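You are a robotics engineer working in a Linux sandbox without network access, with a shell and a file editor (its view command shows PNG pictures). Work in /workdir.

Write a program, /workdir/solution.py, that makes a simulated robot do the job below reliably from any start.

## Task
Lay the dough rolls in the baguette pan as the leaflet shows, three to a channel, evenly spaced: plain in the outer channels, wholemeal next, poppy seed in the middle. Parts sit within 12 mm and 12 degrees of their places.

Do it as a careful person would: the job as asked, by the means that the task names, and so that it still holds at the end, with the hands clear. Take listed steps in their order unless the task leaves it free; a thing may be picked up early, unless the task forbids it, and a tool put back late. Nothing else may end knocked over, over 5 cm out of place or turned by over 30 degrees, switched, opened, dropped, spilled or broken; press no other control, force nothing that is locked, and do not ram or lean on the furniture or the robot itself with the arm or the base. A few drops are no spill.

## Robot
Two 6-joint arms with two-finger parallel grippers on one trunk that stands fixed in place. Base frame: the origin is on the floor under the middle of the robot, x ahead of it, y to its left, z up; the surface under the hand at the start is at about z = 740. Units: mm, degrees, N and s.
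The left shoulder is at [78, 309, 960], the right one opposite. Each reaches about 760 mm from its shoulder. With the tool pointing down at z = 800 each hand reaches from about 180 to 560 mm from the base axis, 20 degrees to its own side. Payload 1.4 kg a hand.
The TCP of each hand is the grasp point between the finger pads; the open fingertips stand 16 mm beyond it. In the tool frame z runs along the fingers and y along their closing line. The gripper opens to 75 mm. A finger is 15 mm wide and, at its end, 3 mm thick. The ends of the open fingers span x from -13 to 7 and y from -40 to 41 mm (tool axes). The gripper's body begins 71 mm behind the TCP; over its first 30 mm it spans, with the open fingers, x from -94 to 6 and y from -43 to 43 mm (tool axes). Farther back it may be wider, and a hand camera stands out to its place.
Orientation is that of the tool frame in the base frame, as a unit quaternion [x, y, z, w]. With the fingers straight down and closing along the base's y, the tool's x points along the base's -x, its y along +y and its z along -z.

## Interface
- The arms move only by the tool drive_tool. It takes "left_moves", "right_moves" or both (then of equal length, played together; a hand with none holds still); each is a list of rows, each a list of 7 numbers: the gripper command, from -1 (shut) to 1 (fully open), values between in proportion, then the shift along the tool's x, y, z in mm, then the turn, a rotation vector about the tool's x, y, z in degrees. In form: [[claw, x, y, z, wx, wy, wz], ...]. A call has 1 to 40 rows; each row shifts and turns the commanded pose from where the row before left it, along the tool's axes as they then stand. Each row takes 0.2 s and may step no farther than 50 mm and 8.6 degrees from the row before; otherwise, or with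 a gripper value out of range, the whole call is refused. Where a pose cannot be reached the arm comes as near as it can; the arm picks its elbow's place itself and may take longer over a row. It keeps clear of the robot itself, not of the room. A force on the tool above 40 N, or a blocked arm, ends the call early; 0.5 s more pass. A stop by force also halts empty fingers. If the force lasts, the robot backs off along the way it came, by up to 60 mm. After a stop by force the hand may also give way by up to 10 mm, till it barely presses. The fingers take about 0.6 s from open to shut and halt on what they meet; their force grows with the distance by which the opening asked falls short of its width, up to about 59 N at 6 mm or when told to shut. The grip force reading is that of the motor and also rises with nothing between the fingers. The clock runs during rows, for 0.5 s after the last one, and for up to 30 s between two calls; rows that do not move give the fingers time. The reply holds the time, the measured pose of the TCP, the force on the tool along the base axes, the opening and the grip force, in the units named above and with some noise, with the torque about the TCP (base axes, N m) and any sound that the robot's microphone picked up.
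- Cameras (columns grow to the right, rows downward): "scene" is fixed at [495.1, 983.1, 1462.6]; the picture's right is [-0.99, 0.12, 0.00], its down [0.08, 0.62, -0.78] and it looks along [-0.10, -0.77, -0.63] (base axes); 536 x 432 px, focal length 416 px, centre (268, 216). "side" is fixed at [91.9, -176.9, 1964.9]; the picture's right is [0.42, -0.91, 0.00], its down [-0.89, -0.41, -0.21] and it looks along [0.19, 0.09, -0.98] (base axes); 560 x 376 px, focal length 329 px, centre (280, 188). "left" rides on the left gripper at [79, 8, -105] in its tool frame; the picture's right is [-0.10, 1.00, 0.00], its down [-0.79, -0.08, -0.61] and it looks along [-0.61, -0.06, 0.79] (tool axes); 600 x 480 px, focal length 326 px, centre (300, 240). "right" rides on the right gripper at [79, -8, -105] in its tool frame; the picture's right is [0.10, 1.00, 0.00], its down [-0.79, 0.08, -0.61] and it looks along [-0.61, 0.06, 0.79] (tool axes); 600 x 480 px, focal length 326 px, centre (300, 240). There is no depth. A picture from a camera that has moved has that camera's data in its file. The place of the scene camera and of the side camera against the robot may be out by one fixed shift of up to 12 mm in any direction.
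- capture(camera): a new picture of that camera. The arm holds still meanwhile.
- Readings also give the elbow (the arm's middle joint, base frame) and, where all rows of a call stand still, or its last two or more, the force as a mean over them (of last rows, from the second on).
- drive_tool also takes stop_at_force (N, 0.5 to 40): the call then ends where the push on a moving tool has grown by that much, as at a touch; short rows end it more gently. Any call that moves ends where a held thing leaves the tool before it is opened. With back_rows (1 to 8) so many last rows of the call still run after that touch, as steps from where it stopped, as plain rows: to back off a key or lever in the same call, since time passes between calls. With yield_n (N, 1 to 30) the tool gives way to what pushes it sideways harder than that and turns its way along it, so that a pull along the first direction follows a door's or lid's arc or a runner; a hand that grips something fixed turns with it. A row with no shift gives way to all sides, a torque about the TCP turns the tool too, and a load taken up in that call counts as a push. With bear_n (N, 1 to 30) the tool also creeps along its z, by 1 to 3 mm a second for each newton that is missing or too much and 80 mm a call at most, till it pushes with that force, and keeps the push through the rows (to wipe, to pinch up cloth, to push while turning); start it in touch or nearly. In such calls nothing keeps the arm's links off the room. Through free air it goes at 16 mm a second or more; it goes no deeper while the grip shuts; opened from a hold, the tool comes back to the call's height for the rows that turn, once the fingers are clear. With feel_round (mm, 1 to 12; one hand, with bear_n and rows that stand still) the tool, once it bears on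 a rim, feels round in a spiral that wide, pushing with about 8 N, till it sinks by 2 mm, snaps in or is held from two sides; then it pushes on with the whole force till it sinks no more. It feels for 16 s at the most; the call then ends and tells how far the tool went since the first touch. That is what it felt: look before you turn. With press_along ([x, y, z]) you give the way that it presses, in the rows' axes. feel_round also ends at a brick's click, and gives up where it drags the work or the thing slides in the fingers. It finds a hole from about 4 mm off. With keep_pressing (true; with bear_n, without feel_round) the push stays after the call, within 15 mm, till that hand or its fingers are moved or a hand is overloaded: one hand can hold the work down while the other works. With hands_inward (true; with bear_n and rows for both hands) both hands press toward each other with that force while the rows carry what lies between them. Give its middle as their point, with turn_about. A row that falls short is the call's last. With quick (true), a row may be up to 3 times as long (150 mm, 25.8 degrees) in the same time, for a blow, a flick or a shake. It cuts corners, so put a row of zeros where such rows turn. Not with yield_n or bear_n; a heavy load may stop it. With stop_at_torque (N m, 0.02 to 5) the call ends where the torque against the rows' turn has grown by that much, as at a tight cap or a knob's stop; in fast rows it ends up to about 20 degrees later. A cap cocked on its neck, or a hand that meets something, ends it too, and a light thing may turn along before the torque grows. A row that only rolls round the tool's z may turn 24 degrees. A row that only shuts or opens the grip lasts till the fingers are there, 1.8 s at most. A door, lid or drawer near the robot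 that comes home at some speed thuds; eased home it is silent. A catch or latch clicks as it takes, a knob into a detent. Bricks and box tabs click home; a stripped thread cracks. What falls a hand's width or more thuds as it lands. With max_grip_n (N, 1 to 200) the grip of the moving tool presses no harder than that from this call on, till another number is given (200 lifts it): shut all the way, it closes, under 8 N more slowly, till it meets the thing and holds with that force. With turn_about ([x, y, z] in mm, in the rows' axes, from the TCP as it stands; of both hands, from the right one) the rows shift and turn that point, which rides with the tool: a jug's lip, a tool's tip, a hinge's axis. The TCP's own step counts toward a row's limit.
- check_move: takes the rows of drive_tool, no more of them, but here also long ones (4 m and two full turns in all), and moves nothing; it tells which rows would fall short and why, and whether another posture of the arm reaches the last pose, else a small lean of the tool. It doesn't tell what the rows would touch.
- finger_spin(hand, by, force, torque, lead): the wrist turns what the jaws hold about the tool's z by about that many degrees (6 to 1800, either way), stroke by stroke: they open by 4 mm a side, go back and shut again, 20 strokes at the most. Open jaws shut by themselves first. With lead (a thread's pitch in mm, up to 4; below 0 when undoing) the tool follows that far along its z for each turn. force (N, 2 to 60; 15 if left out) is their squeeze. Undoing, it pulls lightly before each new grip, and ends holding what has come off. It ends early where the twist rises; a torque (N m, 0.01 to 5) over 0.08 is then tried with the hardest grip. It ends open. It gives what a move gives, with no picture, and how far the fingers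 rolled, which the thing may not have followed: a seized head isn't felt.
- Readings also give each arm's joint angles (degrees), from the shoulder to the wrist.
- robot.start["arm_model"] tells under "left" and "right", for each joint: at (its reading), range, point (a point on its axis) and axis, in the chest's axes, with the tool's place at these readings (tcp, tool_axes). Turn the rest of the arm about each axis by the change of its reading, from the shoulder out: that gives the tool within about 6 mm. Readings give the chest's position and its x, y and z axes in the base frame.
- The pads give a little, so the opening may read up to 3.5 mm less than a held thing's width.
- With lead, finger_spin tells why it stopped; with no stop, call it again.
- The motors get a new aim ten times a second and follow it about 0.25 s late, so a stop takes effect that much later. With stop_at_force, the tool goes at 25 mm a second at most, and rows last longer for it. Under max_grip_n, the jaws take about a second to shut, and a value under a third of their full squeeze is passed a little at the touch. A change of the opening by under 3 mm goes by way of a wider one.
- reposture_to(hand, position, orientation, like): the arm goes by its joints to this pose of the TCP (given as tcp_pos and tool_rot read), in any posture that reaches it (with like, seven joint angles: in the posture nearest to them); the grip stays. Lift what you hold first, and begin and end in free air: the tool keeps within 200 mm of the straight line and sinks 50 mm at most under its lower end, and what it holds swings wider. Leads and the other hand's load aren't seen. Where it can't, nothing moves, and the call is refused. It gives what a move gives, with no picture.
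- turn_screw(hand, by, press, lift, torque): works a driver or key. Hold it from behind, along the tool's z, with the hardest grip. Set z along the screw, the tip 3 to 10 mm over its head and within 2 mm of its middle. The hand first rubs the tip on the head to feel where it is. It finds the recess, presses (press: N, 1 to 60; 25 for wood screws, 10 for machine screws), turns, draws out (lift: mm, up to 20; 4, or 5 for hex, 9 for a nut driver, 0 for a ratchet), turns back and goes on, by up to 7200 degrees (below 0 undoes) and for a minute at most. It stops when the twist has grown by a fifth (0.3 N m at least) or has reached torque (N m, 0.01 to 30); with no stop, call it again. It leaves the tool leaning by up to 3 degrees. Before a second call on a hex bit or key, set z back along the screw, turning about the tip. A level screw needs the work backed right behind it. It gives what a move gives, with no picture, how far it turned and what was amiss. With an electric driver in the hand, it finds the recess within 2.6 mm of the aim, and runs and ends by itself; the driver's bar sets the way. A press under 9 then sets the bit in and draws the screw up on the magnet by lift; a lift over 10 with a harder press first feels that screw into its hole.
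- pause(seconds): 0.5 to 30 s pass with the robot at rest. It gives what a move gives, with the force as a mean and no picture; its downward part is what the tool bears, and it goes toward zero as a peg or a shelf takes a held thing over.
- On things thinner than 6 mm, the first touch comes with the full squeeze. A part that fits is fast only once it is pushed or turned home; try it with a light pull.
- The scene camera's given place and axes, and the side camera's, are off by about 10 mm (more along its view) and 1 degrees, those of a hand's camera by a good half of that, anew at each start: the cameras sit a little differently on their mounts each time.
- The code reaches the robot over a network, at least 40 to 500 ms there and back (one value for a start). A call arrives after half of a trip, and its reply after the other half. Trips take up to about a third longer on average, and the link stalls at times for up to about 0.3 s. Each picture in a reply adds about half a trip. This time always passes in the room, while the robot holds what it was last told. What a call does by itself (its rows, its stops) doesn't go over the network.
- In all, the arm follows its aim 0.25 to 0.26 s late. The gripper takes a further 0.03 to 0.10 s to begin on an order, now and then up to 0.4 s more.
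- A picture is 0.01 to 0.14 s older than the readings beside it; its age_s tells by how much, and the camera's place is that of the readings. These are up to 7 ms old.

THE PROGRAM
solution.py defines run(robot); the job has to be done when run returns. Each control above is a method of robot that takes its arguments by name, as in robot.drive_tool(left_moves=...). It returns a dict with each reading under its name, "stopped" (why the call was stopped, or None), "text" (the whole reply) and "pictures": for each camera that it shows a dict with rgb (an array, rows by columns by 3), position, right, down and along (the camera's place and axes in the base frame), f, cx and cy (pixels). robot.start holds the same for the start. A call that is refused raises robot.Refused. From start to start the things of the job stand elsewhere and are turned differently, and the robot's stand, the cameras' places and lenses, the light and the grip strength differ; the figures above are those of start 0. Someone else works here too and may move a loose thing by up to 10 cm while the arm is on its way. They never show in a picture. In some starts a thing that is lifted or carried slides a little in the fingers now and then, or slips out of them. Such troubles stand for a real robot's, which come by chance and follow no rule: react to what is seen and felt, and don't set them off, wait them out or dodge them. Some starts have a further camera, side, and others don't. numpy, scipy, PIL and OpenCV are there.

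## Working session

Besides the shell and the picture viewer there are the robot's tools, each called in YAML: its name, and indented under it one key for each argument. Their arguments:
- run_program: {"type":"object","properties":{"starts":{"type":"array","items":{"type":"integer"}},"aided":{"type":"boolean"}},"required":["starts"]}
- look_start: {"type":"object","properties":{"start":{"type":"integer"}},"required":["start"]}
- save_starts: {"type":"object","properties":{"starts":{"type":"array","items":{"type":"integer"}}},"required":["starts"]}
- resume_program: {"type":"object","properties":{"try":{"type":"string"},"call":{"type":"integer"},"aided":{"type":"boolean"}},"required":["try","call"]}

Start 0 reads:
time: 0.0
left_tcp_pos: [284.2, 428.9, 961.4]
left_tool_rot: [-0.006, 1.0, 0.002, -0.014]
left_force: [0.9, -0.8, -0.9]
left_torque: [0.01, 0.01, 0.04]
left_finger_gap: 75.0
left_gripper_force: 0.1
left_joint angles: [-25.3, 7.0, 0.0, 101.6, 72.7, 90.8, -24.5]
left_elbow: [107.1, 324.1, 1223.6]
right_tcp_pos: [330.3, -215.7, 963.2]
right_tool_rot: [-0.003, 1.0, 0.006, 0.001]
right_force: [0.5, -0.3, 0.2]
right_torque: [0.03, -0.04, 0.03]
right_finger_gap: 75.2
right_gripper_force: 0.1
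right_joint angles: [14.7, 11.4, 0.0, 95.8, 72.4, 89.3, 14.3]
right_elbow: [130.1, -278.7, 1219.0]
chest position: [-0.0, -0.0, 960.1]
chest axes: [[1.0, 0.0, 0.0], [0.0, 1.0, 0.0], [0.0, 0.0, 1.0]]
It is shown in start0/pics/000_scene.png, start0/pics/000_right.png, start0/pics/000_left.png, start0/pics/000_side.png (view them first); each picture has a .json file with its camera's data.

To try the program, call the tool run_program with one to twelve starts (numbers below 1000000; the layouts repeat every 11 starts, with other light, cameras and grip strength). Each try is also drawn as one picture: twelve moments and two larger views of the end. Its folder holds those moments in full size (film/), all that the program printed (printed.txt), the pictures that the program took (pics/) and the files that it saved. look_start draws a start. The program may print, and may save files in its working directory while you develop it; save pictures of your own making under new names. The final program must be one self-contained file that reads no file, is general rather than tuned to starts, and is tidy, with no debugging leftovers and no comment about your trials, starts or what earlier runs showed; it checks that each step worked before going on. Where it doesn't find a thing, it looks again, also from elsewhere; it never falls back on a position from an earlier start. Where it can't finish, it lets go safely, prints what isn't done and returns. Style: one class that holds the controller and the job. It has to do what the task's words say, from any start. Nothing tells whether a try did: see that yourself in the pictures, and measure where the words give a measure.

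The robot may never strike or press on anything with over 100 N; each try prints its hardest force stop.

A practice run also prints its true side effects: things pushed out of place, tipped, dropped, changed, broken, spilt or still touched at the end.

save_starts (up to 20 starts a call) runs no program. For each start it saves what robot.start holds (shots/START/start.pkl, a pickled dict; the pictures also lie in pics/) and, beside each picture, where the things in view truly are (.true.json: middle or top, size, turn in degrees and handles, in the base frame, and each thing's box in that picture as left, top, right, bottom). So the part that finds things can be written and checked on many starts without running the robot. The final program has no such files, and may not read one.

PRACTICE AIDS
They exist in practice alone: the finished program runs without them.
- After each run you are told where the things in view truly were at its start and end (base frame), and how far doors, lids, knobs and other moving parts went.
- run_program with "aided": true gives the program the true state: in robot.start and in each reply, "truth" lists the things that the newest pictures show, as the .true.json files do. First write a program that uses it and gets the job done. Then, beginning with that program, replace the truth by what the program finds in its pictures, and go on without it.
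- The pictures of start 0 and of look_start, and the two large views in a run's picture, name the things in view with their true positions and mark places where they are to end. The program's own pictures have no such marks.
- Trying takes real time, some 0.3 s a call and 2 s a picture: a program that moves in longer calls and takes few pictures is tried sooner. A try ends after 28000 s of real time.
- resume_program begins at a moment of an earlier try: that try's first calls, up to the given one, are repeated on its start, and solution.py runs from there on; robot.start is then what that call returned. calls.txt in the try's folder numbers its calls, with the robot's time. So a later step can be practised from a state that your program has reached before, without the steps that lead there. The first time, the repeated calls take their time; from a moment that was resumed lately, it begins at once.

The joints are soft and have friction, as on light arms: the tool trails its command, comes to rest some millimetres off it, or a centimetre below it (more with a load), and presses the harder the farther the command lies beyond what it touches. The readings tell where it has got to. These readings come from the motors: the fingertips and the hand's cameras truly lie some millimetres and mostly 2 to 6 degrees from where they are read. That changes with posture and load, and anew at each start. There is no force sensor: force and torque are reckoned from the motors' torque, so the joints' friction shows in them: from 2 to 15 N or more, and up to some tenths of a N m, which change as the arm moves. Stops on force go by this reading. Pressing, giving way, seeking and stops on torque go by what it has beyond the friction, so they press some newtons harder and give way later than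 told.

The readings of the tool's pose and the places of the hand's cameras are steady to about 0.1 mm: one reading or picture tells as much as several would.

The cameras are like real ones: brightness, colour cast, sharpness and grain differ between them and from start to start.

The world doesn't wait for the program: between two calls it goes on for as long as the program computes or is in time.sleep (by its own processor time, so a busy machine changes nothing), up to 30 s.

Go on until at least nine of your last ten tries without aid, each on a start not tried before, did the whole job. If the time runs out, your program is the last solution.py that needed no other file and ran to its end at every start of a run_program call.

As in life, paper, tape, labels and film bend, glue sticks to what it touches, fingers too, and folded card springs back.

```bash
cd /workdir; ls -laR . | head -60; cat start0/pics/*.json | head -150; nproc; python3 -V
```

```text
.:
total 16
drwxr-xr-x  4 agent agent 4096 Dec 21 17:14 .
drwxr-xr-x 22 root  root  4096 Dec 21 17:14 ..
drwxr-xr-x  2 agent agent 4096 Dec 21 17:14 pics
drwxr-xr-x  3 agent agent 4096 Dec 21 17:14 start0

./pics:
total 8
drwxr-xr-x 2 agent agent 4096 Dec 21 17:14 .
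drwxr-xr-x 4 agent agent 4096 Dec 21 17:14 ..

./start0:
total 12
drwxr-xr-x 3 agent agent 4096 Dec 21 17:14 .
drwxr-xr-x 4 agent agent 4096 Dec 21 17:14 ..
drwxr-xr-x 2 agent agent 4096 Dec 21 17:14 pics

./start0/pics:
total 1488
drwxr-xr-x 2 agent agent   4096 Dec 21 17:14 .
drwxr-xr-x 3 agent agent   4096 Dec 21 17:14 ..
-rw-r--r-- 1 agent agent    197 Jan  1  1970 000_left.json
-rw-r--r-- 1 agent agent 433277 Jan  1  1970 000_left.png
-rw-r--r-- 1 agent agent    197 Jan  1  1970 000_right.json
-rw-r--r-- 1 agent agent 404972 Jan  1  1970 000_right.png
-rw-r--r-- 1 agent agent    196 Jan  1  1970 000_scene.json
-rw-r--r-- 1 agent agent 335050 Jan  1  1970 000_scene.png
-rw-r--r-- 1 agent agent    194 Jan  1  1970 000_side.json
-rw-r--r-- 1 agent agent 320463 Jan  1  1970 000_side.png
{"position": [207.9, 435.9, 1068.3], "right": [0.0861, 0.9963, -0.0009], "down": [0.8047, -0.069, 0.5897], "along": [0.5874, -0.0516, -0.8076], "f": 326.3, "cx": 300.0, "cy": 240.0, "age_s": 0.048}{"position": [250.7, -224.8, 1067.0], "right": [-0.1031, 0.9947, 0.0111], "down": [0.7855, 0.0746, 0.6144], "along": [0.6102, 0.0721, -0.7889], "f": 326.3, "cx": 300.0, "cy": 240.0, "age_s": 0.041}{"position": [495.1, 983.1, 1462.6], "right": [-0.9924, 0.1233, 0.0], "down": [0.0776, 0.6244, -0.7772], "along": [-0.0959, -0.7713, -0.6293], "f": 415.5, "cx": 268.0, "cy": 216.0, "age_s": 0.035}{"position": [91.9, -176.9, 1964.9], "right": [0.4212, -0.907, 0.0], "down": [-0.8859, -0.4115, -0.214], "along": [0.1941, 0.0901, -0.9768], "f": 329.3, "cx": 280.0, "cy": 188.0, "age_s": 0.035}2
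Python 3.13.15
```

View /workdir/start0/pics/000_scene.png

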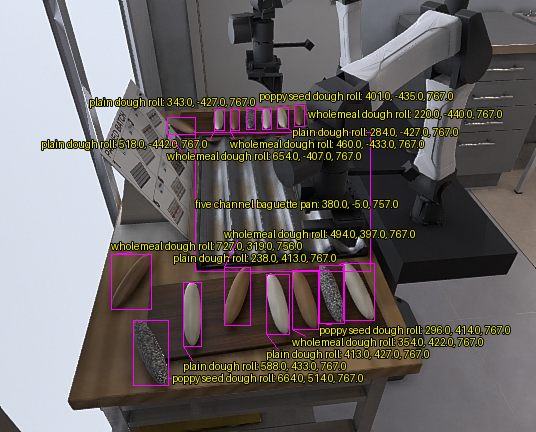

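View /workdir/start0/pics/000_right.png

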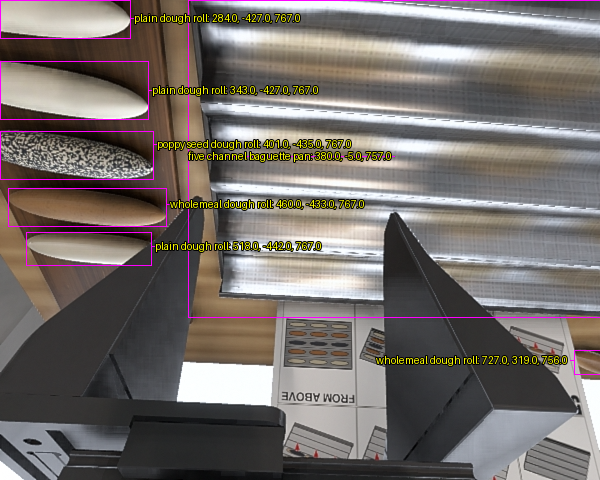

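View /workdir/start0/pics/000_left.png

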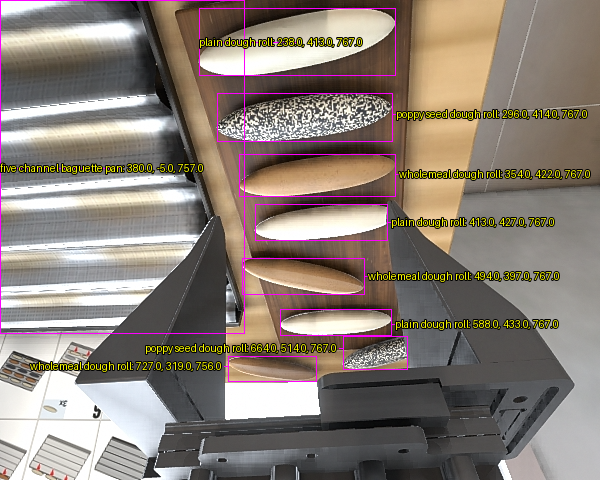

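View /workdir/start0/pics/000_side.png

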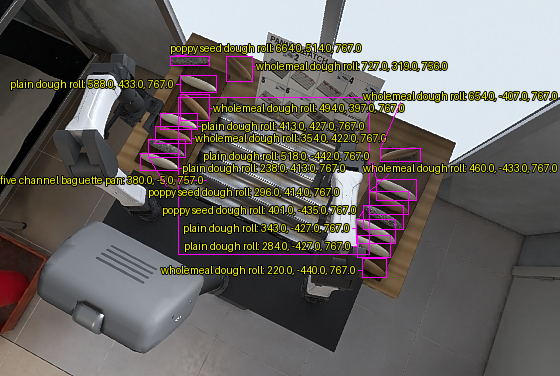

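save_starts:
  starts: [0,1,2,3,4,5,6,7,8,9,10]

```text
shots/0: start.pkl, pics/000_scene.true.json, pics/000_right.true.json, pics/000_left.true.json, pics/000_side.true.json
shots/1: start.pkl, pics/000_scene.true.json, pics/000_right.true.json, pics/000_left.true.json, pics/000_side.true.json
shots/2: start.pkl, pics/000_scene.true.json, pics/000_right.true.json, pics/000_left.true.json, pics/000_side.true.json
shots/3: start.pkl, pics/000_scene.true.json, pics/000_right.true.json, pics/000_left.true.json, pics/000_side.true.json
shots/4: start.pkl, pics/000_scene.true.json, pics/000_right.true.json, pics/000_left.true.json, pics/000_side.true.json
shots/5: start.pkl, pics/000_scene.true.json, pics/000_right.true.json, pics/000_left.true.json, pics/000_side.true.json
shots/6: start.pkl, pics/000_scene.true.json, pics/000_right.true.json, pics/000_left.true.json, pics/000_side.true.json
shots/7: start.pkl, pics/000_scene.true.json, pics/000_right.true.json, pics/000_left.true.json, pics/000_side.true.json
shots/8: start.pkl, pics/000_scene.true.json, pics/000_right.true.json, pics/000_left.true.json, pics/000_side.true.json
shots/9: start.pkl, pics/000_scene.true.json, pics/000_right.true.json, pics/000_left.true.json, pics/000_side.true.json
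shots/10: start.pkl, pics/000_scene.true.json, pics/000_right.true.json, pics/000_left.true.json, pics/000_side.true.json
```

```bash
cd /workdir; ls -R shots/0; cat shots/0/pics/000_scene.true.json; python3 -c "
import pickle
d=pickle.load(open('shots/0/start.pkl','rb'))
for k,v in d.items():
    if k=='pictures':
        for c,p in v.items(): print(c,{a:(b if a!='rgb' else b.shape) for a,b in p.items()})
    else: print(k,repr(v))
"; pip list 2>/dev/null
```

```text
shots/0:
pics
start.pkl

shots/0/pics:
000_left.json
000_left.png
000_left.true.json
000_right.json
000_right.png
000_right.true.json
000_scene.json
000_scene.png
000_scene.true.json
000_side.json
000_side.png
000_side.true.json
{"time_s": 0.0, "things": [{"name": "five channel baguette pan", "centre": [380.0, -5.0, 757.0], "size": [602.0, 410.0, 34.0], "yaw": -90.0, "tilt": 0, "foot_top_z": [740.0, 774.0], "box": [195, 132, 370, 271]}, {"name": "plain dough roll", "centre": [238.0, 413.0, 767.0], "size": [160.0, 34.0, 30.0], "yaw": -86.0, "tilt": 1, "foot_top_z": [752.0, 782.0], "box": [343, 263, 374, 320]}, {"name": "poppy seed dough roll", "centre": [296.0, 414.0, 767.0], "size": [160.0, 34.0, 30.0], "yaw": -88.0, "tilt": 1, "foot_top_z": [752.0, 782.0], "box": [319, 265, 344, 323]}, {"name": "wholemeal dough roll", "centre": [354.0, 422.0, 767.0], "size": [160.0, 34.0, 30.0], "yaw": -86.0, "tilt": 1, "foot_top_z": [752.0, 782.0], "box": [292, 270, 318, 329]}, {"name": "plain dough roll", "centre": [413.0, 427.0, 767.0], "size": [160.0, 34.0, 30.0], "yaw": -86.0, "tilt": 1, "foot_top_z": [752.0, 782.0], "box": [266, 274, 289, 334]}, {"name": "wholemeal dough roll", "centre": [727.0, 319.0, 756.0], "size": [160.0, 34.0, 30.0], "yaw": 67.0, "tilt": 31, "foot_top_z": [729.0, 783.0], "box": [111, 254, 151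, 309]}, {"name": "wholemeal dough roll", "centre": [494.0, 397.0, 767.0], "size": [160.0, 34.0, 30.0], "yaw": 72.0, "tilt": 1, "foot_top_z": [752.0, 782.0], "box": [224, 267, 250, 325]}, {"name": "plain dough roll", "centre": [588.0, 433.0, 767.0], "size": [160.0, 34.0, 30.0], "yaw": -88.0, "tilt": 1, "foot_top_z": [752.0, 782.0], "box": [183, 282, 201, 346]}, {"name": "poppy seed dough roll", "centre": [664.0, 514.0, 767.0], "size": [160.0, 34.0, 30.0], "yaw": -65.0, "tilt": 1, "foot_top_z": [752.0, 782.0], "box": [133, 320, 168, 385]}, {"name": "wholemeal dough roll", "centre": [220.0, -440.0, 767.0], "size": [160.0, 34.0, 30.0], "yaw": 84.0, "tilt": 1, "foot_top_z": [752.0, 782.0], "box": [294, 105, 304, 126]}, {"name": "plain dough roll", "centre": [284.0, -427.0, 767.0], "size": [160.0, 34.0, 30.0], "yaw": -92.0, "tilt": 1, "foot_top_z": [752.0, 782.0], "box": [277, 107, 288, 128]}, {"name": "plain dough roll", "centre": [343.0, -427.0, 767.0], "size": [160.0, 34.0, 30.0], "yaw": -95.0, "tilt": 1, "foot_top_z": [752.0, 782.0], "box": [262, 108, 271, 129]}, {"name": "poppy seed dough roll", "centre": [401.0, -435.0, 767.0], "size": [160.0, 34.0, 30.0], "yaw": -96.0, "tilt": 1, "foot_top_z": [752.0, 782.0], "box": [246, 108, 255, 129]}, {"name": "wholemeal dough roll", "centre": [460.0, -433.0, 767.0], "size": [160.0, 34.0, 30.0], "yaw": -94.0, "tilt": 1, "foot_top_z": [752.0, 782.0], "box": [230, 109, 239, 130]}, {"name": "plain dough roll", "centre": [518.0, -442.0, 767.0], "size": [160.0, 34.0, 30.0], "yaw": -92.0, "tilt": 1, "foot_top_z": [752.0, 782.0], "box": [214, 109, 224, 130]}, {"name": "wholemeal dough roll", "centre": [654.0, -407.0, 767.0], "size": [160.0, 34.0, 30.0], "yaw": -51.0, "tilt": 1, "foot_top_z": [752.0, 782.0], "box": [167, 117, 195, 134]}]}stopped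 None
text 'time: 0.0\nleft_tcp_pos: [284.2, 428.9, 961.4]\nleft_tool_rot: [-0.006, 1.0, 0.002, -0.014]\nleft_force: [0.9, -0.8, -0.9]\nleft_torque: [0.01, 0.01, 0.04]\nleft_finger_gap: 75.0\nleft_gripper_force: 0.1\nleft_joint angles: [-25.3, 7.0, 0.0, 101.6, 72.7, 90.8, -24.5]\nleft_elbow: [107.1, 324.1, 1223.6]\nright_tcp_pos: [330.3, -215.7, 963.2]\nright_tool_rot: [-0.003, 1.0, 0.006, 0.001]\nright_force: [0.5, -0.3, 0.2]\nright_torque: [0.03, -0.04, 0.03]\nright_finger_gap: 75.2\nright_gripper_force: 0.1\nright_joint angles: [14.7, 11.4, 0.0, 95.8, 72.4, 89.3, 14.3]\nright_elbow: [130.1, -278.7, 1219.0]\nchest position: [-0.0, -0.0, 960.1]\nchest axes: [[1.0, 0.0, 0.0], [0.0, 1.0, 0.0], [0.0, 0.0, 1.0]]'
time 0.0
left_tcp_pos [284.2, 428.9, 961.4]
left_tool_rot [-0.006, 1.0, 0.002, -0.014]
left_force [0.9, -0.8, -0.9]
left_torque [0.01, 0.01, 0.04]
left_finger_gap 75.0
left_gripper_force 0.1
left_joint angles [-25.3, 7.0, 0.0, 101.6, 72.7, 90.8, -24.5]
left_elbow [107.1, 324.1, 1223.6]
right_tcp_pos [330.3, -215.7, 963.2]
right_tool_rot [-0.003, 1.0, 0.006, 0.001]
right_force [0.5, -0.3, 0.2]
right_torque [0.03, -0.04, 0.03]
right_finger_gap 75.2
right_gripper_force 0.1
right_joint angles [14.7, 11.4, 0.0, 95.8, 72.4, 89.3, 14.3]
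right_elbow [130.1, -278.7, 1219.0]
chest position [-0.0, -0.0, 960.1]
chest axes [[1.0, 0.0, 0.0], [0.0, 1.0, 0.0], [0.0, 0.0, 1.0]]
scene {'position': array([ 495.1,  983.1, 1462.6]), 'right': array([-0.9924,  0.1233,  0.    ]), 'down': array([ 0.0776,  0.6244, -0.7772]), 'along': array([-0.0959, -0.7713, -0.6293]), 'f': 415.5, 'cx': 268.0, 'cy': 216.0, 'age_s': 0.035, 'rgb': (432, 536, 3)}
right {'position': array([ 250.7, -224.8, 1067. ]), 'right': array([-0.1031,  0.9947,  0.0111]), 'down': array([0.7855, 0.0746, 0.6144]), 'along': array([ 0.6102,  0.0721, -0.7889]), 'f': 326.3, 'cx': 300.0, 'cy': 240.0, 'age_s': 0.041, 'rgb': (480, 600, 3)}
left {'position': array([ 207.9,  435.9, 1068.3]), 'right': array([ 8.610e-02,  9.963e-01, -9.000e-04]), 'down': array([ 0.8047, -0.069 ,  0.5897]), 'along': array([ 0.5874, -0.0516, -0.8076]), 'f': 326.3, 'cx': 300.0, 'cy': 240.0, 'age_s': 0.048, 'rgb': (480, 600, 3)}
side {'position': array([  91.9, -176.9, 1964.9]), 'right': array([ 0.4212, -0.907 ,  0.    ]), 'down': array([-0.8859, -0.4115, -0.214 ]), 'along': array([ 0.1941,  0.0901, -0.9768]), 'f': 329.3, 'cx': 280.0, 'cy': 188.0, 'age_s': 0.035, 'rgb': (376, 560, 3)}
arm_model {'left': {'at': [-25.27, 7.05, 0.0, 101.63, 72.68, 90.83, -24.54], 'range': [[-148.0, 173.0], [-88.0, 118.0], [0.0, 0.0], [2.0, 175.0], [-88.0, 88.0], [2.0, 178.0], [-118.0, 118.0]], 'point': [[60.0, 300.0, -40.9], [78.1, 308.5, 0.0], [78.1, 308.5, 0.0], [107.4, 322.3, 262.0], [334.7, 429.6, 240.4], [368.8, 445.8, 165.5], [332.1, 429.0, 131.1]], 'axis': [[0.0, 0.0, -1.0], [-0.4269, 0.9043, 0.0], [0.0, 0.0, 0.0], [-0.4269, 0.9043, 0.0], [-0.4269, 0.9043, 0.0], [0.9041, 0.4268, -0.0236], [0.0275, -0.003, 0.9996]], 'slides': [False, False, False, False, False, False, False], 'tcp': [284.5, 428.8, 1.4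], 'tool_axes': [[-0.9995, -0.0127, 0.0275], [-0.0126, 0.9999, 0.0034], [-0.0275, 0.003, -0.9996]]}, 'right': {'at': [14.69, 11.42, 0.0, 95.84, 72.43, 89.32, 14.29], 'range': [[-148.0, 173.0], [-88.0, 118.0], [0.0, 0.0], [2.0, 175.0], [-88.0, 88.0], [2.0, 178.0], [-118.0, 118.0]], 'point': [[60.0, -300.0, -40.9], [79.3, -294.9, 0.0], [79.3, -294.9, 0.0], [129.9, -281.6, 258.8], [373.4, -217.8, 243.4], [412.0, -207.7, 169.6], [373.9, -217.3, 134.1]], 'axis': [[0.0, 0.0, 1.0], [-0.2536, 0.9673, 0.0], [0.0, 0.0, 0.0], [-0.2536, 0.9673, 0.0], [-0.2536, 0.9673, 0.0], [-0.9673, -0.2536, -0.0054], [0.0022, 0.0129, -0.9999]], 'slides': [False, False, False, False, False, False, False], 'tcp': [330.2, -215.9, 3.0], 'tool_axes': [[-1.0, -0.007, -0.0023], [-0.007, 0.9999, 0.0129], [0.0022, 0.0129, -0.9999]]}}
```

```bash
cd /workdir; python3 -c "
import json,pickle,glob
for s in range(11):
    d=pickle.load(open(f'shots/{s}/start.pkl','rb'))
    print('== start',s, d['left_tcp_pos'],d['left_tool_rot'],d['right_tcp_pos'],d['right_tool_rot'],d['chest position'],list(d['pictures']))
    for c,p in d['pictures'].items(): print('  ',c,p['position'],p['along'],p['f'],p['rgb'].shape)
    th={}
    for f in glob.glob(f'shots/{s}/pics/*.true.json'):
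        for t in json.load(open(f))['things']: th[(t['name'],tuple(t['centre']))]=t
    for k,t in sorted(th.items(),key=lambda k:(k[0][1][1]>150,k[0][1][1]>-150,k[0][1][0])): print('    ',t['name'],t['centre'],t['size'],t['yaw'],t['tilt'],t['foot_top_z'])
"; python3 -c "
import cv2,scipy,numpy;print(cv2.__version__,scipy.__version__,numpy.__version__)"; python3 -c "import torch"; python3 -c "import sklearn"; python3 -c "import matplotlib"; which gcc g++; free -g
```

```text
== start 0 [284.2, 428.9, 961.4] [-0.006, 1.0, 0.002, -0.014] [330.3, -215.7, 963.2] [-0.003, 1.0, 0.006, 0.001] [-0.0, -0.0, 960.1] ['scene', 'right', 'left', 'side']
   scene [ 495.1  983.1 1462.6] [-0.0959 -0.7713 -0.6293] 415.5 (432, 536, 3)
   right [ 250.7 -224.8 1067. ] [ 0.6102  0.0721 -0.7889] 326.3 (480, 600, 3)
   left [ 207.9  435.9 1068.3] [ 0.5874 -0.0516 -0.8076] 326.3 (480, 600, 3)
   side [  91.9 -176.9 1964.9] [ 0.1941  0.0901 -0.9768] 329.3 (376, 560, 3)
     wholemeal dough roll [220.0, -440.0, 767.0] [160.0, 34.0, 30.0] 84.0 1 [752.0, 782.0]
     plain dough roll [284.0, -427.0, 767.0] [160.0, 34.0, 30.0] -92.0 1 [752.0, 782.0]
     plain dough roll [343.0, -427.0, 767.0] [160.0, 34.0, 30.0] -95.0 1 [752.0, 782.0]
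     poppy seed dough roll [401.0, -435.0, 767.0] [160.0, 34.0, 30.0] -96.0 1 [752.0, 782.0]
     wholemeal dough roll [460.0, -433.0, 767.0] [160.0, 34.0, 30.0] -94.0 1 [752.0, 782.0]
     plain dough roll [518.0, -442.0, 767.0] [160.0, 34.0, 30.0] -92.0 1 [752.0, 782.0]
     wholemeal dough roll [654.0, -407.0, 767.0] [160.0, 34.0, 30.0] -51.0 1 [752.0, 782.0]
     five channel baguette pan [380.0, -5.0, 757.0] [602.0, 410.0, 34.0] -90.0 0 [740.0, 774.0]
     plain dough roll [238.0, 413.0, 767.0] [160.0, 34.0, 30.0] -86.0 1 [752.0, 782.0]
     poppy seed dough roll [296.0, 414.0, 767.0] [160.0, 34.0, 30.0] -88.0 1 [752.0, 782.0]
     wholemeal dough roll [354.0, 422.0, 767.0] [160.0, 34.0, 30.0] -86.0 1 [752.0, 782.0]
     plain dough roll [413.0, 427.0, 767.0] [160.0, 34.0, 30.0] -86.0 1 [752.0, 782.0]
     wholemeal dough roll [494.0, 397.0, 767.0] [160.0, 34.0, 30.0] 72.0 1 [752.0, 782.0]
     plain dough roll [588.0, 433.0, 767.0] [160.0, 34.0, 30.0] -88.0 1 [752.0, 782.0]
     poppy seed dough roll [664.0, 514.0, 767.0] [160.0, 34.0, 30.0] -65.0 1 [752.0, 782.0]
     wholemeal dough roll [727.0, 319.0, 756.0] [160.0, 34.0, 30.0] 67.0 31 [729.0, 783.0]
== start 1 [252.7, 474.2, 960.1] [-0.007, 1.0, -0.002, -0.003] [301.0, -139.1, 963.2] [-0.006, 1.0, 0.005, -0.003] [-0.0, -0.0, 960.1] ['scene', 'right', 'left', 'side']
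   scene [ -14.4  676.4 1766.8] [ 0.3494 -0.4253 -0.8349] 383.4 (432, 536, 3)
   right [ 221.6 -149.5 1067.8] [ 0.604   0.0764 -0.7933] 326.3 (480, 600, 3)
   left [ 173.8  480.5 1065.4] [ 0.6045 -0.0536 -0.7948] 326.3 (480, 600, 3)
   side [ 695.3  189.5 2004.6] [-0.1645 -0.0462 -0.9853] 383.1 (376, 560, 3)
     wholemeal dough roll [274.0, -361.0, 767.0] [160.0, 34.0, 30.0] -87.0 1 [752.0, 782.0]
     plain dough roll [332.0, -356.0, 767.0] [160.0, 34.0, 30.0] -86.0 1 [752.0, 782.0]
     plain dough roll [390.0, -350.0, 767.0] [160.0, 34.0, 30.0] -90.0 1 [752.0, 782.0]
     poppy seed dough roll [449.0, -352.0, 767.0] [160.0, 34.0, 30.0] -90.0 1 [752.0, 782.0]
     wholemeal dough roll [507.0, -344.0, 767.0] [160.0, 34.0, 30.0] -88.0 1 [752.0, 782.0]
     plain dough roll [586.0, -327.0, 767.0] [160.0, 34.0, 30.0] -104.0 1 [752.0, 782.0]
     wholemeal dough roll [726.0, -346.0, 766.0] [160.0, 34.0, 30.0] 9.0 13 [732.0, 799.0]
     five channel baguette pan [429.0, 85.0, 757.0] [602.0, 410.0, 34.0] -90.0 0 [740.0, 774.0]
     plain dough roll [277.0, 560.0, 767.0] [160.0, 34.0, 30.0] -94.0 1 [752.0, 782.0]
     poppy seed dough roll [335.0, 554.0, 767.0] [160.0, 34.0, 30.0] -96.0 1 [752.0, 782.0]
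     wholemeal dough roll [394.0, 553.0, 767.0] [160.0, 34.0, 30.0] -94.0 1 [752.0, 782.0]
     plain dough roll [453.0, 551.0, 767.0] [160.0, 34.0, 30.0] -94.0 1 [752.0, 782.0]
     wholemeal dough roll [510.0, 538.0, 767.0] [160.0, 34.0, 30.0] -95.0 1 [752.0, 782.0]
     wholemeal dough roll [569.0, 537.0, 767.0] [160.0, 34.0, 30.0] -96.0 1 [752.0, 782.0]
     poppy seed dough roll [753.0, 596.0, 762.0] [160.0, 34.0, 30.0] 17.0 12 [733.0, 792.0]
     plain dough roll [758.0, 391.0, 756.0] [160.0, 34.0, 30.0] -159.0 31 [729.0, 783.0]
== start 2 [272.1, 446.8, 961.5] [-0.007, 1.0, -0.004, -0.009] [309.6, -124.8, 984.5] [-0.008, 1.0, -0.002, 0.003] [0.0, 0.1, 960.1] ['scene', 'right', 'left', 'side']
   scene [ 103.4 -681.4 1702.5] [ 0.2776  0.5291 -0.8019] 391.4 (432, 536, 3)
   right [ 231.1 -133.6 1088.3] [ 0.6127  0.0666 -0.7875] 326.3 (480, 600, 3)
   left [ 195.4  454.8 1068.1] [ 0.5967 -0.0571 -0.8005] 326.3 (480, 600, 3)
   side [ -81.5 -232.9 2271.3] [ 0.2791  0.1063 -0.9544] 456.8 (376, 560, 3)
     wholemeal dough roll [209.0, -421.0, 767.0] [160.0, 34.0, 30.0] -90.0 1 [752.0, 782.0]
     plain dough roll [268.0, -419.0, 767.0] [160.0, 34.0, 30.0] -90.0 1 [752.0, 782.0]
     plain dough roll [327.0, -417.0, 767.0] [160.0, 34.0, 30.0] -93.0 1 [752.0, 782.0]
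     poppy seed dough roll [385.0, -422.0, 767.0] [160.0, 34.0, 30.0] -93.0 1 [752.0, 782.0]
     wholemeal dough roll [444.0, -418.0, 767.0] [160.0, 34.0, 30.0] -92.0 1 [752.0, 782.0]
     plain dough roll [502.0, -424.0, 767.0] [160.0, 34.0, 30.0] -90.0 1 [752.0, 782.0]
     wholemeal dough roll [627.0, -463.0, 767.0] [160.0, 34.0, 30.0] 117.0 1 [752.0, 782.0]
     five channel baguette pan [380.0, 45.0, 757.0] [602.0, 410.0, 34.0] -90.0 0 [740.0, 774.0]
     plain dough roll [234.0, 525.0, 767.0] [160.0, 34.0, 30.0] -89.0 1 [752.0, 782.0]
     poppy seed dough roll [309.0, 513.0, 767.0] [160.0, 34.0, 30.0] -95.0 1 [752.0, 782.0]
     wholemeal dough roll [368.0, 515.0, 767.0] [160.0, 34.0, 30.0] -92.0 1 [752.0, 782.0]
     plain dough roll [427.0, 514.0, 767.0] [160.0, 34.0, 30.0] -92.0 1 [752.0, 782.0]
     wholemeal dough roll [484.0, 502.0, 767.0] [160.0, 34.0, 30.0] -94.0 1 [752.0, 782.0]
     wholemeal dough roll [543.0, 503.0, 767.0] [160.0, 34.0, 30.0] -95.0 1 [752.0, 782.0]
     plain dough roll [665.0, 553.0, 767.0] [160.0, 34.0, 30.0] -93.0 1 [752.0, 782.0]
     poppy seed dough roll [739.0, 366.0, 756.0] [160.0, 34.0, 30.0] -150.0 31 [729.0, 783.0]
== start 3 [266.5, 459.3, 961.0] [-0.008, 1.0, 0.002, -0.008] [344.4, -192.7, 963.4] [-0.004, 1.0, 0.006, 0.0] [-0.0, 0.1, 959.9] ['scene', 'right', 'left', 'side']
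   scene [  71.1  796.5 1632.2] [ 0.2602 -0.5943 -0.7609] 382.3 (432, 536, 3)
   right [ 266.  -202.1 1067.4] [ 0.6099  0.0737 -0.789 ] 326.3 (480, 600, 3)
   left [ 189.3  465.8 1067. ] [ 0.599  -0.0458 -0.7994] 326.3 (480, 600, 3)
   side [ 472.9 -288.4 1951.4] [-0.1544  0.2299 -0.9609] 333.4 (376, 560, 3)
     wholemeal dough roll [195.0, -386.0, 767.0] [160.0, 34.0, 30.0] -94.0 1 [752.0, 782.0]
     plain dough roll [253.0, -387.0, 767.0] [160.0, 34.0, 30.0] -93.0 1 [752.0, 782.0]
     plain dough roll [312.0, -388.0, 767.0] [160.0, 34.0, 30.0] -96.0 1 [752.0, 782.0]
     poppy seed dough roll [363.0, -459.0, 767.0] [160.0, 34.0, 30.0] 87.0 1 [752.0, 782.0]
     wholemeal dough roll [429.0, -396.0, 767.0] [160.0, 34.0, 30.0] -95.0 1 [752.0, 782.0]
     plain dough roll [527.0, -463.0, 767.0] [160.0, 34.0, 30.0] 33.0 1 [752.0, 782.0]
     wholemeal dough roll [675.0, -294.0, 755.0] [160.0, 34.0, 30.0] 127.0 3 [739.0, 771.0]
     five channel baguette pan [330.0, 45.0, 757.0] [602.0, 410.0, 34.0] -90.0 0 [740.0, 774.0]
     plain dough roll [159.0, 507.0, 767.0] [160.0, 34.0, 30.0] -88.0 1 [752.0, 782.0]
     poppy seed dough roll [217.0, 506.0, 767.0] [160.0, 34.0, 30.0] -91.0 1 [752.0, 782.0]
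     wholemeal dough roll [276.0, 512.0, 767.0] [160.0, 34.0, 30.0] -88.0 1 [752.0, 782.0]
     plain dough roll [334.0, 515.0, 767.0] [160.0, 34.0, 30.0] -88.0 1 [752.0, 782.0]
     plain dough roll [448.0, 519.0, 767.0] [160.0, 34.0, 30.0] -48.0 1 [752.0, 782.0]
     poppy seed dough roll [569.0, 512.0, 767.0] [160.0, 34.0, 30.0] -89.0 1 [752.0, 782.0]
     wholemeal dough roll [666.0, 326.0, 756.0] [160.0, 34.0, 30.0] 14.0 31 [729.0, 783.0]
     wholemeal dough roll [683.0, 465.0, 755.0] [160.0, 34.0, 30.0] 98.0 1 [740.0, 770.0]
== start 4 [267.2, 453.7, 1011.7] [-0.007, 1.0, 0.004, -0.006] [253.1, -94.8, 1021.0] [-0.01, 1.0, 0.007, -0.003] [-0.0, -0.1, 959.8] ['scene', 'right', 'left', 'side']
   scene [ 455.1  943.6 1500.6] [-0.0507 -0.7567 -0.6517] 440.8 (432, 536, 3)
   right [ 173.9 -106.  1125.9] [ 0.602   0.0838 -0.794 ] 326.3 (480, 600, 3)
   left [ 188.8  458.7 1117.6] [ 0.6008 -0.0418 -0.7983] 326.3 (480, 600, 3)
   side [ -84.5 -248.4 2223.8] [ 0.2889  0.1401 -0.9471] 435.7 (376, 560, 3)
     wholemeal dough roll [213.0, -381.0, 767.0] [160.0, 34.0, 30.0] -91.0 1 [752.0, 782.0]
     plain dough roll [271.0, -380.0, 767.0] [160.0, 34.0, 30.0] -90.0 1 [752.0, 782.0]
     plain dough roll [330.0, -378.0, 767.0] [160.0, 34.0, 30.0] -94.0 1 [752.0, 782.0]
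     poppy seed dough roll [388.0, -385.0, 767.0] [160.0, 34.0, 30.0] -94.0 1 [752.0, 782.0]
     plain dough roll [506.0, -388.0, 767.0] [160.0, 34.0, 30.0] -91.0 1 [752.0, 782.0]
     wholemeal dough roll [564.0, -392.0, 767.0] [160.0, 34.0, 30.0] -92.0 1 [752.0, 782.0]
     wholemeal dough roll [676.0, -319.0, 755.0] [160.0, 34.0, 30.0] 89.0 1 [740.0, 770.0]
     five channel baguette pan [380.0, 45.0, 757.0] [602.0, 410.0, 34.0] -90.0 0 [740.0, 774.0]
     plain dough roll [201.0, 506.0, 767.0] [160.0, 34.0, 30.0] -77.0 1 [752.0, 782.0]
     poppy seed dough roll [284.0, 472.0, 767.0] [160.0, 34.0, 30.0] -90.0 1 [752.0, 782.0]
     wholemeal dough roll [342.0, 478.0, 767.0] [160.0, 34.0, 30.0] -88.0 1 [752.0, 782.0]
     plain dough roll [401.0, 482.0, 767.0] [160.0, 34.0, 30.0] -88.0 1 [752.0, 782.0]
     wholemeal dough roll [459.0, 474.0, 767.0] [160.0, 34.0, 30.0] -89.0 1 [752.0, 782.0]
     wholemeal dough roll [518.0, 480.0, 767.0] [160.0, 34.0, 30.0] -90.0 1 [752.0, 782.0]
     plain dough roll [576.0, 481.0, 767.0] [160.0, 34.0, 30.0] -90.0 1 [752.0, 782.0]
     poppy seed dough roll [706.0, 468.0, 761.0] [160.0, 34.0, 30.0] -156.0 21 [730.0, 793.0]
== start 5 [281.8, 432.3, 962.3] [-0.007, 1.0, -0.003, -0.011] [280.6, -180.1, 1000.0] [-0.003, 1.0, 0.007, -0.003] [-0.1, 0.2, 960.0] ['scene', 'right', 'left', 'side']
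   scene [  15.1 -493.3 1813.6] [ 0.2928  0.3157 -0.9026] 365.2 (432, 536, 3)
   right [ 201.6 -191.  1104.8] [ 0.6034  0.0738 -0.7939] 326.3 (480, 600, 3)
   left [ 205.3  439.1 1069. ] [ 0.5912 -0.0553 -0.8046] 326.3 (480, 600, 3)
   side [ 576.7 -223.9 1959.5] [-0.2032  0.1717 -0.964 ] 340.5 (376, 560, 3)
     wholemeal dough roll [192.0, -441.0, 767.0] [160.0, 34.0, 30.0] 107.0 1 [752.0, 782.0]
     plain dough roll [274.0, -432.0, 767.0] [160.0, 34.0, 30.0] -90.0 1 [752.0, 782.0]
     plain dough roll [333.0, -430.0, 767.0] [160.0, 34.0, 30.0] -93.0 1 [752.0, 782.0]
     poppy seed dough roll [391.0, -435.0, 767.0] [160.0, 34.0, 30.0] -93.0 1 [752.0, 782.0]
     wholemeal dough roll [450.0, -431.0, 767.0] [160.0, 34.0, 30.0] -91.0 1 [752.0, 782.0]
     plain dough roll [508.0, -437.0, 767.0] [160.0, 34.0, 30.0] -90.0 1 [752.0, 782.0]
     wholemeal dough roll [636.0, -415.0, 767.0] [160.0, 34.0, 30.0] 117.0 1 [752.0, 782.0]
     five channel baguette pan [380.0, -5.0, 757.0] [602.0, 410.0, 34.0] -90.0 0 [740.0, 774.0]
     plain dough roll [221.0, 425.0, 767.0] [160.0, 34.0, 30.0] -85.0 1 [752.0, 782.0]
     poppy seed dough roll [275.0, 399.0, 767.0] [160.0, 34.0, 30.0] 94.0 1 [752.0, 782.0]
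     wholemeal dough roll [338.0, 435.0, 767.0] [160.0, 34.0, 30.0] -85.0 1 [752.0, 782.0]
     plain dough roll [396.0, 441.0, 767.0] [160.0, 34.0, 30.0] -85.0 1 [752.0, 782.0]
     wholemeal dough roll [487.0, 404.0, 767.0] [160.0, 34.0, 30.0] 91.0 1 [752.0, 782.0]
     plain dough roll [572.0, 448.0, 767.0] [160.0, 34.0, 30.0] -87.0 1 [752.0, 782.0]
     poppy seed dough roll [651.0, 507.0, 767.0] [160.0, 34.0, 30.0] 88.0 1 [752.0, 782.0]
     wholemeal dough roll [742.0, 440.0, 756.0] [160.0, 34.0, 30.0] 97.0 31 [729.0, 783.0]
== start 6 [298.0, 405.3, 961.8] [-0.007, 1.0, 0.001, -0.007] [291.8, -265.9, 999.4] [-0.005, 1.0, 0.004, 0.0] [-0.1, 0.1, 960.0] ['scene', 'right', 'left', 'side']
   scene [  85.5  588.1 1776.6] [ 0.2569 -0.4803 -0.8386] 391.9 (432, 536, 3)
   right [ 213.6 -274.9 1103.5] [ 0.6077  0.0735 -0.7908] 326.3 (480, 600, 3)
   left [ 220.1  412.6 1067.7] [ 0.5972 -0.05   -0.8005] 326.3 (480, 600, 3)
   side [ 449.6 -173.7 2029.4] [-0.0938  0.0849 -0.992 ] 346.4 (376, 560, 3)
     wholemeal dough roll [200.0, -530.0, 767.0] [160.0, 34.0, 30.0] 77.0 1 [752.0, 782.0]
     plain dough roll [275.0, -474.0, 767.0] [160.0, 34.0, 30.0] -87.0 1 [752.0, 782.0]
     plain dough roll [333.0, -469.0, 767.0] [160.0, 34.0, 30.0] -91.0 1 [752.0, 782.0]
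     poppy seed dough roll [392.0, -473.0, 767.0] [160.0, 34.0, 30.0] -91.0 1 [752.0, 782.0]
     plain dough roll [509.0, -470.0, 767.0] [160.0, 34.0, 30.0] -88.0 1 [752.0, 782.0]
     wholemeal dough roll [568.0, -471.0, 767.0] [160.0, 34.0, 30.0] -89.0 1 [752.0, 782.0]
     wholemeal dough roll [709.0, -418.0, 752.0] [160.0, 34.0, 30.0] 111.0 143 [728.0, 776.0]
     five channel baguette pan [380.0, -55.0, 757.0] [602.0, 410.0, 34.0] -90.0 0 [740.0, 774.0]
     plain dough roll [266.0, 400.0, 767.0] [160.0, 34.0, 30.0] -86.0 1 [752.0, 782.0]
     poppy seed dough roll [325.0, 401.0, 767.0] [160.0, 34.0, 30.0] -89.0 1 [752.0, 782.0]
     wholemeal dough roll [383.0, 408.0, 767.0] [160.0, 34.0, 30.0] -86.0 1 [752.0, 782.0]
     plain dough roll [441.0, 413.0, 767.0] [160.0, 34.0, 30.0] -87.0 1 [752.0, 782.0]
     wholemeal dough roll [500.0, 407.0, 767.0] [160.0, 34.0, 30.0] -88.0 1 [752.0, 782.0]
     wholemeal dough roll [558.0, 414.0, 767.0] [160.0, 34.0, 30.0] -89.0 1 [752.0, 782.0]
     plain dough roll [617.0, 417.0, 767.0] [160.0, 34.0, 30.0] -88.0 1 [752.0, 782.0]
     poppy seed dough roll [756.0, 384.0, 759.0] [160.0, 34.0, 30.0] 144.0 62 [728.0, 789.0]
== start 7 [248.8, 481.3, 1004.8] [-0.007, 1.0, 0.002, -0.001] [319.0, -91.4, 963.7] [-0.006, 1.0, 0.007, -0.001] [-0.0, 0.0, 960.0] ['scene', 'right', 'left', 'side']
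   scene [ -67.7 -753.4 1971.9] [ 0.342   0.4781 -0.809 ] 575.9 (432, 536, 3)
   right [ 240.1 -102.5 1068.2] [ 0.6062  0.0784 -0.7915] 326.3 (480, 600, 3)
   left [ 169.6  487.1 1109.2] [ 0.6088 -0.0482 -0.7919] 326.3 (480, 600, 3)
   side [  41.4 -151.  1911.4] [ 0.2498  0.107  -0.9624] 341.0 (376, 560, 3)
     wholemeal dough roll [229.0, -367.0, 767.0] [160.0, 34.0, 30.0] -87.0 1 [752.0, 782.0]
     plain dough roll [288.0, -362.0, 767.0] [160.0, 34.0, 30.0] -86.0 1 [752.0, 782.0]
     plain dough roll [346.0, -355.0, 767.0] [160.0, 34.0, 30.0] -89.0 1 [752.0, 782.0]
     poppy seed dough roll [405.0, -357.0, 767.0] [160.0, 34.0, 30.0] -90.0 1 [752.0, 782.0]
     wholemeal dough roll [463.0, -350.0, 767.0] [160.0, 34.0, 30.0] -88.0 1 [752.0, 782.0]
     wholemeal dough roll [590.0, -317.0, 767.0] [160.0, 34.0, 30.0] 105.0 1 [752.0, 782.0]
     plain dough roll [747.0, -332.0, 752.0] [160.0, 34.0, 30.0] -95.0 143 [728.0, 776.0]
     five channel baguette pan [380.0, 95.0, 757.0] [602.0, 410.0, 34.0] -90.0 0 [740.0, 774.0]
     plain dough roll [235.0, 545.0, 767.0] [160.0, 34.0, 30.0] -86.0 1 [752.0, 782.0]
     poppy seed dough roll [294.0, 546.0, 767.0] [160.0, 34.0, 30.0] -89.0 1 [752.0, 782.0]
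     wholemeal dough roll [352.0, 553.0, 767.0] [160.0, 34.0, 30.0] -86.0 1 [752.0, 782.0]
     plain dough roll [411.0, 558.0, 767.0] [160.0, 34.0, 30.0] -86.0 1 [752.0, 782.0]
     wholemeal dough roll [469.0, 552.0, 767.0] [160.0, 34.0, 30.0] -88.0 1 [752.0, 782.0]
     wholemeal dough roll [528.0, 560.0, 767.0] [160.0, 34.0, 30.0] -89.0 1 [752.0, 782.0]
     plain dough roll [586.0, 562.0, 767.0] [160.0, 34.0, 30.0] -88.0 1 [752.0, 782.0]
     poppy seed dough roll [699.0, 538.0, 756.0] [160.0, 34.0, 30.0] 86.0 21 [732.0, 780.0]
== start 8 [261.2, 459.2, 961.4] [-0.006, 1.0, 0.0, -0.011] [313.4, -107.6, 964.1] [-0.007, 1.0, 0.008, -0.002] [-0.1, 0.1, 960.0] ['scene', 'right', 'left', 'side']
   scene [  -6.5 -589.6 1697.4] [ 0.4236  0.4425 -0.7904] 425.1 (432, 536, 3)
   right [ 234.7 -119.1 1068.3] [ 0.6055  0.0799 -0.7918] 326.3 (480, 600, 3)
   left [ 184.8  465.6 1068.4] [ 0.5913 -0.0526 -0.8047] 326.3 (480, 600, 3)
   side [ 519.8 -189.3 1981. ] [-0.113   0.1519 -0.9819] 286.1 (376, 560, 3)
     wholemeal dough roll [275.0, -364.0, 767.0] [160.0, 34.0, 30.0] -92.0 1 [752.0, 782.0]
     plain dough roll [334.0, -363.0, 767.0] [160.0, 34.0, 30.0] -91.0 1 [752.0, 782.0]
     plain dough roll [393.0, -362.0, 767.0] [160.0, 34.0, 30.0] -95.0 1 [752.0, 782.0]
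     wholemeal dough roll [509.0, -415.0, 767.0] [160.0, 34.0, 30.0] 90.0 1 [752.0, 782.0]
     plain dough roll [568.0, -375.0, 767.0] [160.0, 34.0, 30.0] -92.0 1 [752.0, 782.0]
     wholemeal dough roll [618.0, -446.0, 767.0] [160.0, 34.0, 30.0] 91.0 1 [752.0, 782.0]
     poppy seed dough roll [702.0, -423.0, 767.0] [160.0, 34.0, 30.0] -75.0 1 [752.0, 782.0]
     five channel baguette pan [430.0, 95.0, 757.0] [602.0, 410.0, 34.0] -90.0 0 [740.0, 774.0]
     plain dough roll [261.0, 525.0, 767.0] [160.0, 34.0, 30.0] 79.0 1 [752.0, 782.0]
     poppy seed dough roll [339.0, 500.0, 767.0] [160.0, 34.0, 30.0] -88.0 1 [752.0, 782.0]
     wholemeal dough roll [397.0, 538.0, 767.0] [160.0, 34.0, 30.0] -91.0 1 [752.0, 782.0]
     plain dough roll [459.0, 524.0, 767.0] [160.0, 34.0, 30.0] -91.0 1 [752.0, 782.0]
     wholemeal dough roll [514.0, 528.0, 767.0] [160.0, 34.0, 30.0] -92.0 1 [752.0, 782.0]
     plain dough roll [631.0, 529.0, 767.0] [160.0, 34.0, 30.0] -92.0 1 [752.0, 782.0]
     poppy seed dough roll [689.0, 525.0, 767.0] [160.0, 34.0, 30.0] -92.0 1 [752.0, 782.0]
     wholemeal dough roll [763.0, 471.0, 756.0] [160.0, 34.0, 30.0] 106.0 31 [729.0, 783.0]
== start 9 [278.7, 439.1, 961.3] [-0.007, 1.0, -0.003, -0.009] [244.2, -482.7, 960.1] [0.008, 1.0, 0.001, -0.003] [-0.0, -0.0, 960.0] ['scene', 'right', 'left', 'side']
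   scene [ 596.4  902.1 1534.8] [-0.2244 -0.6812 -0.6969] 382.9 (432, 536, 3)
   right [ 164.4 -490.  1064.9] [ 0.6044  0.0504 -0.795 ] 326.3 (480, 600, 3)
   left [ 201.   445.5 1067.4] [ 0.5953 -0.057  -0.8014] 326.3 (480, 600, 3)
   side [-243.9 -842.2 1315.8] [ 0.5766  0.6502 -0.4947] 516.5 (376, 560, 3)
     wholemeal dough roll [225.0, -433.0, 767.0] [160.0, 34.0, 30.0] -90.0 1 [752.0, 782.0]
     plain dough roll [284.0, -431.0, 767.0] [160.0, 34.0, 30.0] -90.0 1 [752.0, 782.0]
     plain dough roll [343.0, -428.0, 767.0] [160.0, 34.0, 30.0] -93.0 1 [752.0, 782.0]
     poppy seed dough roll [401.0, -434.0, 767.0] [160.0, 34.0, 30.0] -93.0 1 [752.0, 782.0]
     wholemeal dough roll [458.0, -483.0, 767.0] [160.0, 34.0, 30.0] 95.0 1 [752.0, 782.0]
     plain dough roll [555.0, -404.0, 767.0] [160.0, 34.0, 30.0] -94.0 1 [752.0, 782.0]
     wholemeal dough roll [649.0, -324.0, 763.0] [160.0, 34.0, 30.0] 76.0 11 [733.0, 794.0]
     five channel baguette pan [380.0, -5.0, 757.0] [602.0, 410.0, 34.0] -90.0 0 [740.0, 774.0]
     plain dough roll [216.0, 437.0, 767.0] [160.0, 34.0, 30.0] -88.0 1 [752.0, 782.0]
     poppy seed dough roll [274.0, 436.0, 767.0] [160.0, 34.0, 30.0] -91.0 1 [752.0, 782.0]
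     wholemeal dough roll [333.0, 441.0, 767.0] [160.0, 34.0, 30.0] -89.0 1 [752.0, 782.0]
     plain dough roll [391.0, 443.0, 767.0] [160.0, 34.0, 30.0] -89.0 1 [752.0, 782.0]
     wholemeal dough roll [450.0, 436.0, 767.0] [160.0, 34.0, 30.0] -90.0 1 [752.0, 782.0]
     wholemeal dough roll [509.0, 440.0, 767.0] [160.0, 34.0, 30.0] -91.0 1 [752.0, 782.0]
     plain dough roll [692.0, 491.0, 762.0] [160.0, 34.0, 30.0] -28.0 16 [731.0, 793.0]
     poppy seed dough roll [716.0, 366.0, 759.0] [160.0, 34.0, 30.0] -21.0 14 [733.0, 785.0]
== start 10 [270.3, 43.7, 965.2] [0.006, 1.0, -0.001, 0.008] [316.2, -236.1, 963.2] [-0.003, 1.0, 0.004, 0.0] [0.1, 0.0, 959.9] ['scene', 'right', 'left', 'side']
   scene [ -74.5 -542.1 1762.5] [ 0.4145  0.3122 -0.8548] 417.8 (432, 536, 3)
   right [ 237.1 -246.  1067.4] [ 0.6086  0.0705 -0.7903] 326.3 (480, 600, 3)
   left [ 189.7   51.8 1069. ] [ 0.6207 -0.0671 -0.7812] 326.3 (480, 600, 3)
   side [ 581.2 -236.6 2002.5] [-0.1379  0.1147 -0.9838] 315.0 (376, 560, 3)
     wholemeal dough roll [278.0, -504.0, 767.0] [160.0, 34.0, 30.0] -88.0 1 [752.0, 782.0]
     plain dough roll [337.0, -500.0, 767.0] [160.0, 34.0, 30.0] -87.0 1 [752.0, 782.0]
     plain dough roll [395.0, -495.0, 767.0] [160.0, 34.0, 30.0] -91.0 1 [752.0, 782.0]
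     wholemeal dough roll [463.0, -462.0, 767.0] [160.0, 34.0, 30.0] 79.0 1 [752.0, 782.0]
     plain dough roll [576.0, -476.0, 767.0] [160.0, 34.0, 30.0] 88.0 1 [752.0, 782.0]
     wholemeal dough roll [630.0, -496.0, 767.0] [160.0, 34.0, 30.0] -89.0 1 [752.0, 782.0]
     poppy seed dough roll [774.0, -457.0, 752.0] [160.0, 34.0, 30.0] 118.0 143 [728.0, 776.0]
     five channel baguette pan [430.0, -55.0, 757.0] [602.0, 410.0, 34.0] -90.0 0 [740.0, 774.0]
     plain dough roll [241.0, 423.0, 767.0] [160.0, 34.0, 30.0] 79.0 1 [752.0, 782.0]
     poppy seed dough roll [323.0, 364.0, 767.0] [160.0, 34.0, 30.0] -92.0 1 [752.0, 782.0]
     wholemeal dough roll [382.0, 367.0, 767.0] [160.0, 34.0, 30.0] -90.0 1 [752.0, 782.0]
     plain dough roll [440.0, 369.0, 767.0] [160.0, 34.0, 30.0] -90.0 1 [752.0, 782.0]
     plain dough roll [583.0, 349.0, 767.0] [160.0, 34.0, 30.0] 110.0 1 [752.0, 782.0]
     wholemeal dough roll [669.0, 421.0, 767.0] [160.0, 34.0, 30.0] -96.0 1 [752.0, 782.0]
     poppy seed dough roll [763.0, 244.0, 759.0] [160.0, 34.0, 30.0] 159.0 26 [729.0, 788.0]
     wholemeal dough roll [767.0, 439.0, 756.0] [160.0, 34.0, 30.0] 100.0 31 [729.0, 783.0]
4.12.0 1.16.1 2.3.5
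               total        used        free      shared  buff/cache   available
Mem:               3           0           3           0           0           3
Swap:              0           0           0Traceback (most recent call last):
  File "<string>", line 1, in <module>
    import torch
ModuleNotFoundError: No module named 'torch'
Traceback (most recent call last):
  File "<string>", line 1, in <module>
    import sklearn
ModuleNotFoundError: No module named 'sklearn'
Traceback (most recent call last):
  File "<string>", line 1, in <module>
    import matplotlib
ModuleNotFoundError: No module named 'matplotlib'
which: no gcc in (/usr/local/sbin:/usr/local/bin:/usr/sbin:/usr/bin:/sbin:/bin)
which: no g++ in (/usr/local/sbin:/usr/local/bin:/usr/sbin:/usr/bin:/sbin:/bin)
```

```bash
cd /workdir; mkdir -p v; python3 -c "
import cv2,numpy as np
for cam in ['scene','side','left','right']:
    ims=[]
    for s in range(11):
        im=cv2.imread(f'shots/{s}/pics/000_{cam}.png')
        if im is None: im=np.zeros((10,10,3),np.uint8)
        c=np.zeros((480,600,3),np.uint8); h,w=im.shape[:2]; sc=min(600/w,480/h); im=cv2.resize(im,None,fx=sc,fy=sc); c[:im.shape[0],:im.shape[1]]=im[:480,:600]; ims.append(c)
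    ims.append(ims[0]*0)
    cv2.imwrite(f'v/{cam}.png',np.vstack([np.hstack(ims[i*3:i*3+3]) for i in range(4)]))
"
```

```text
(no output)
```

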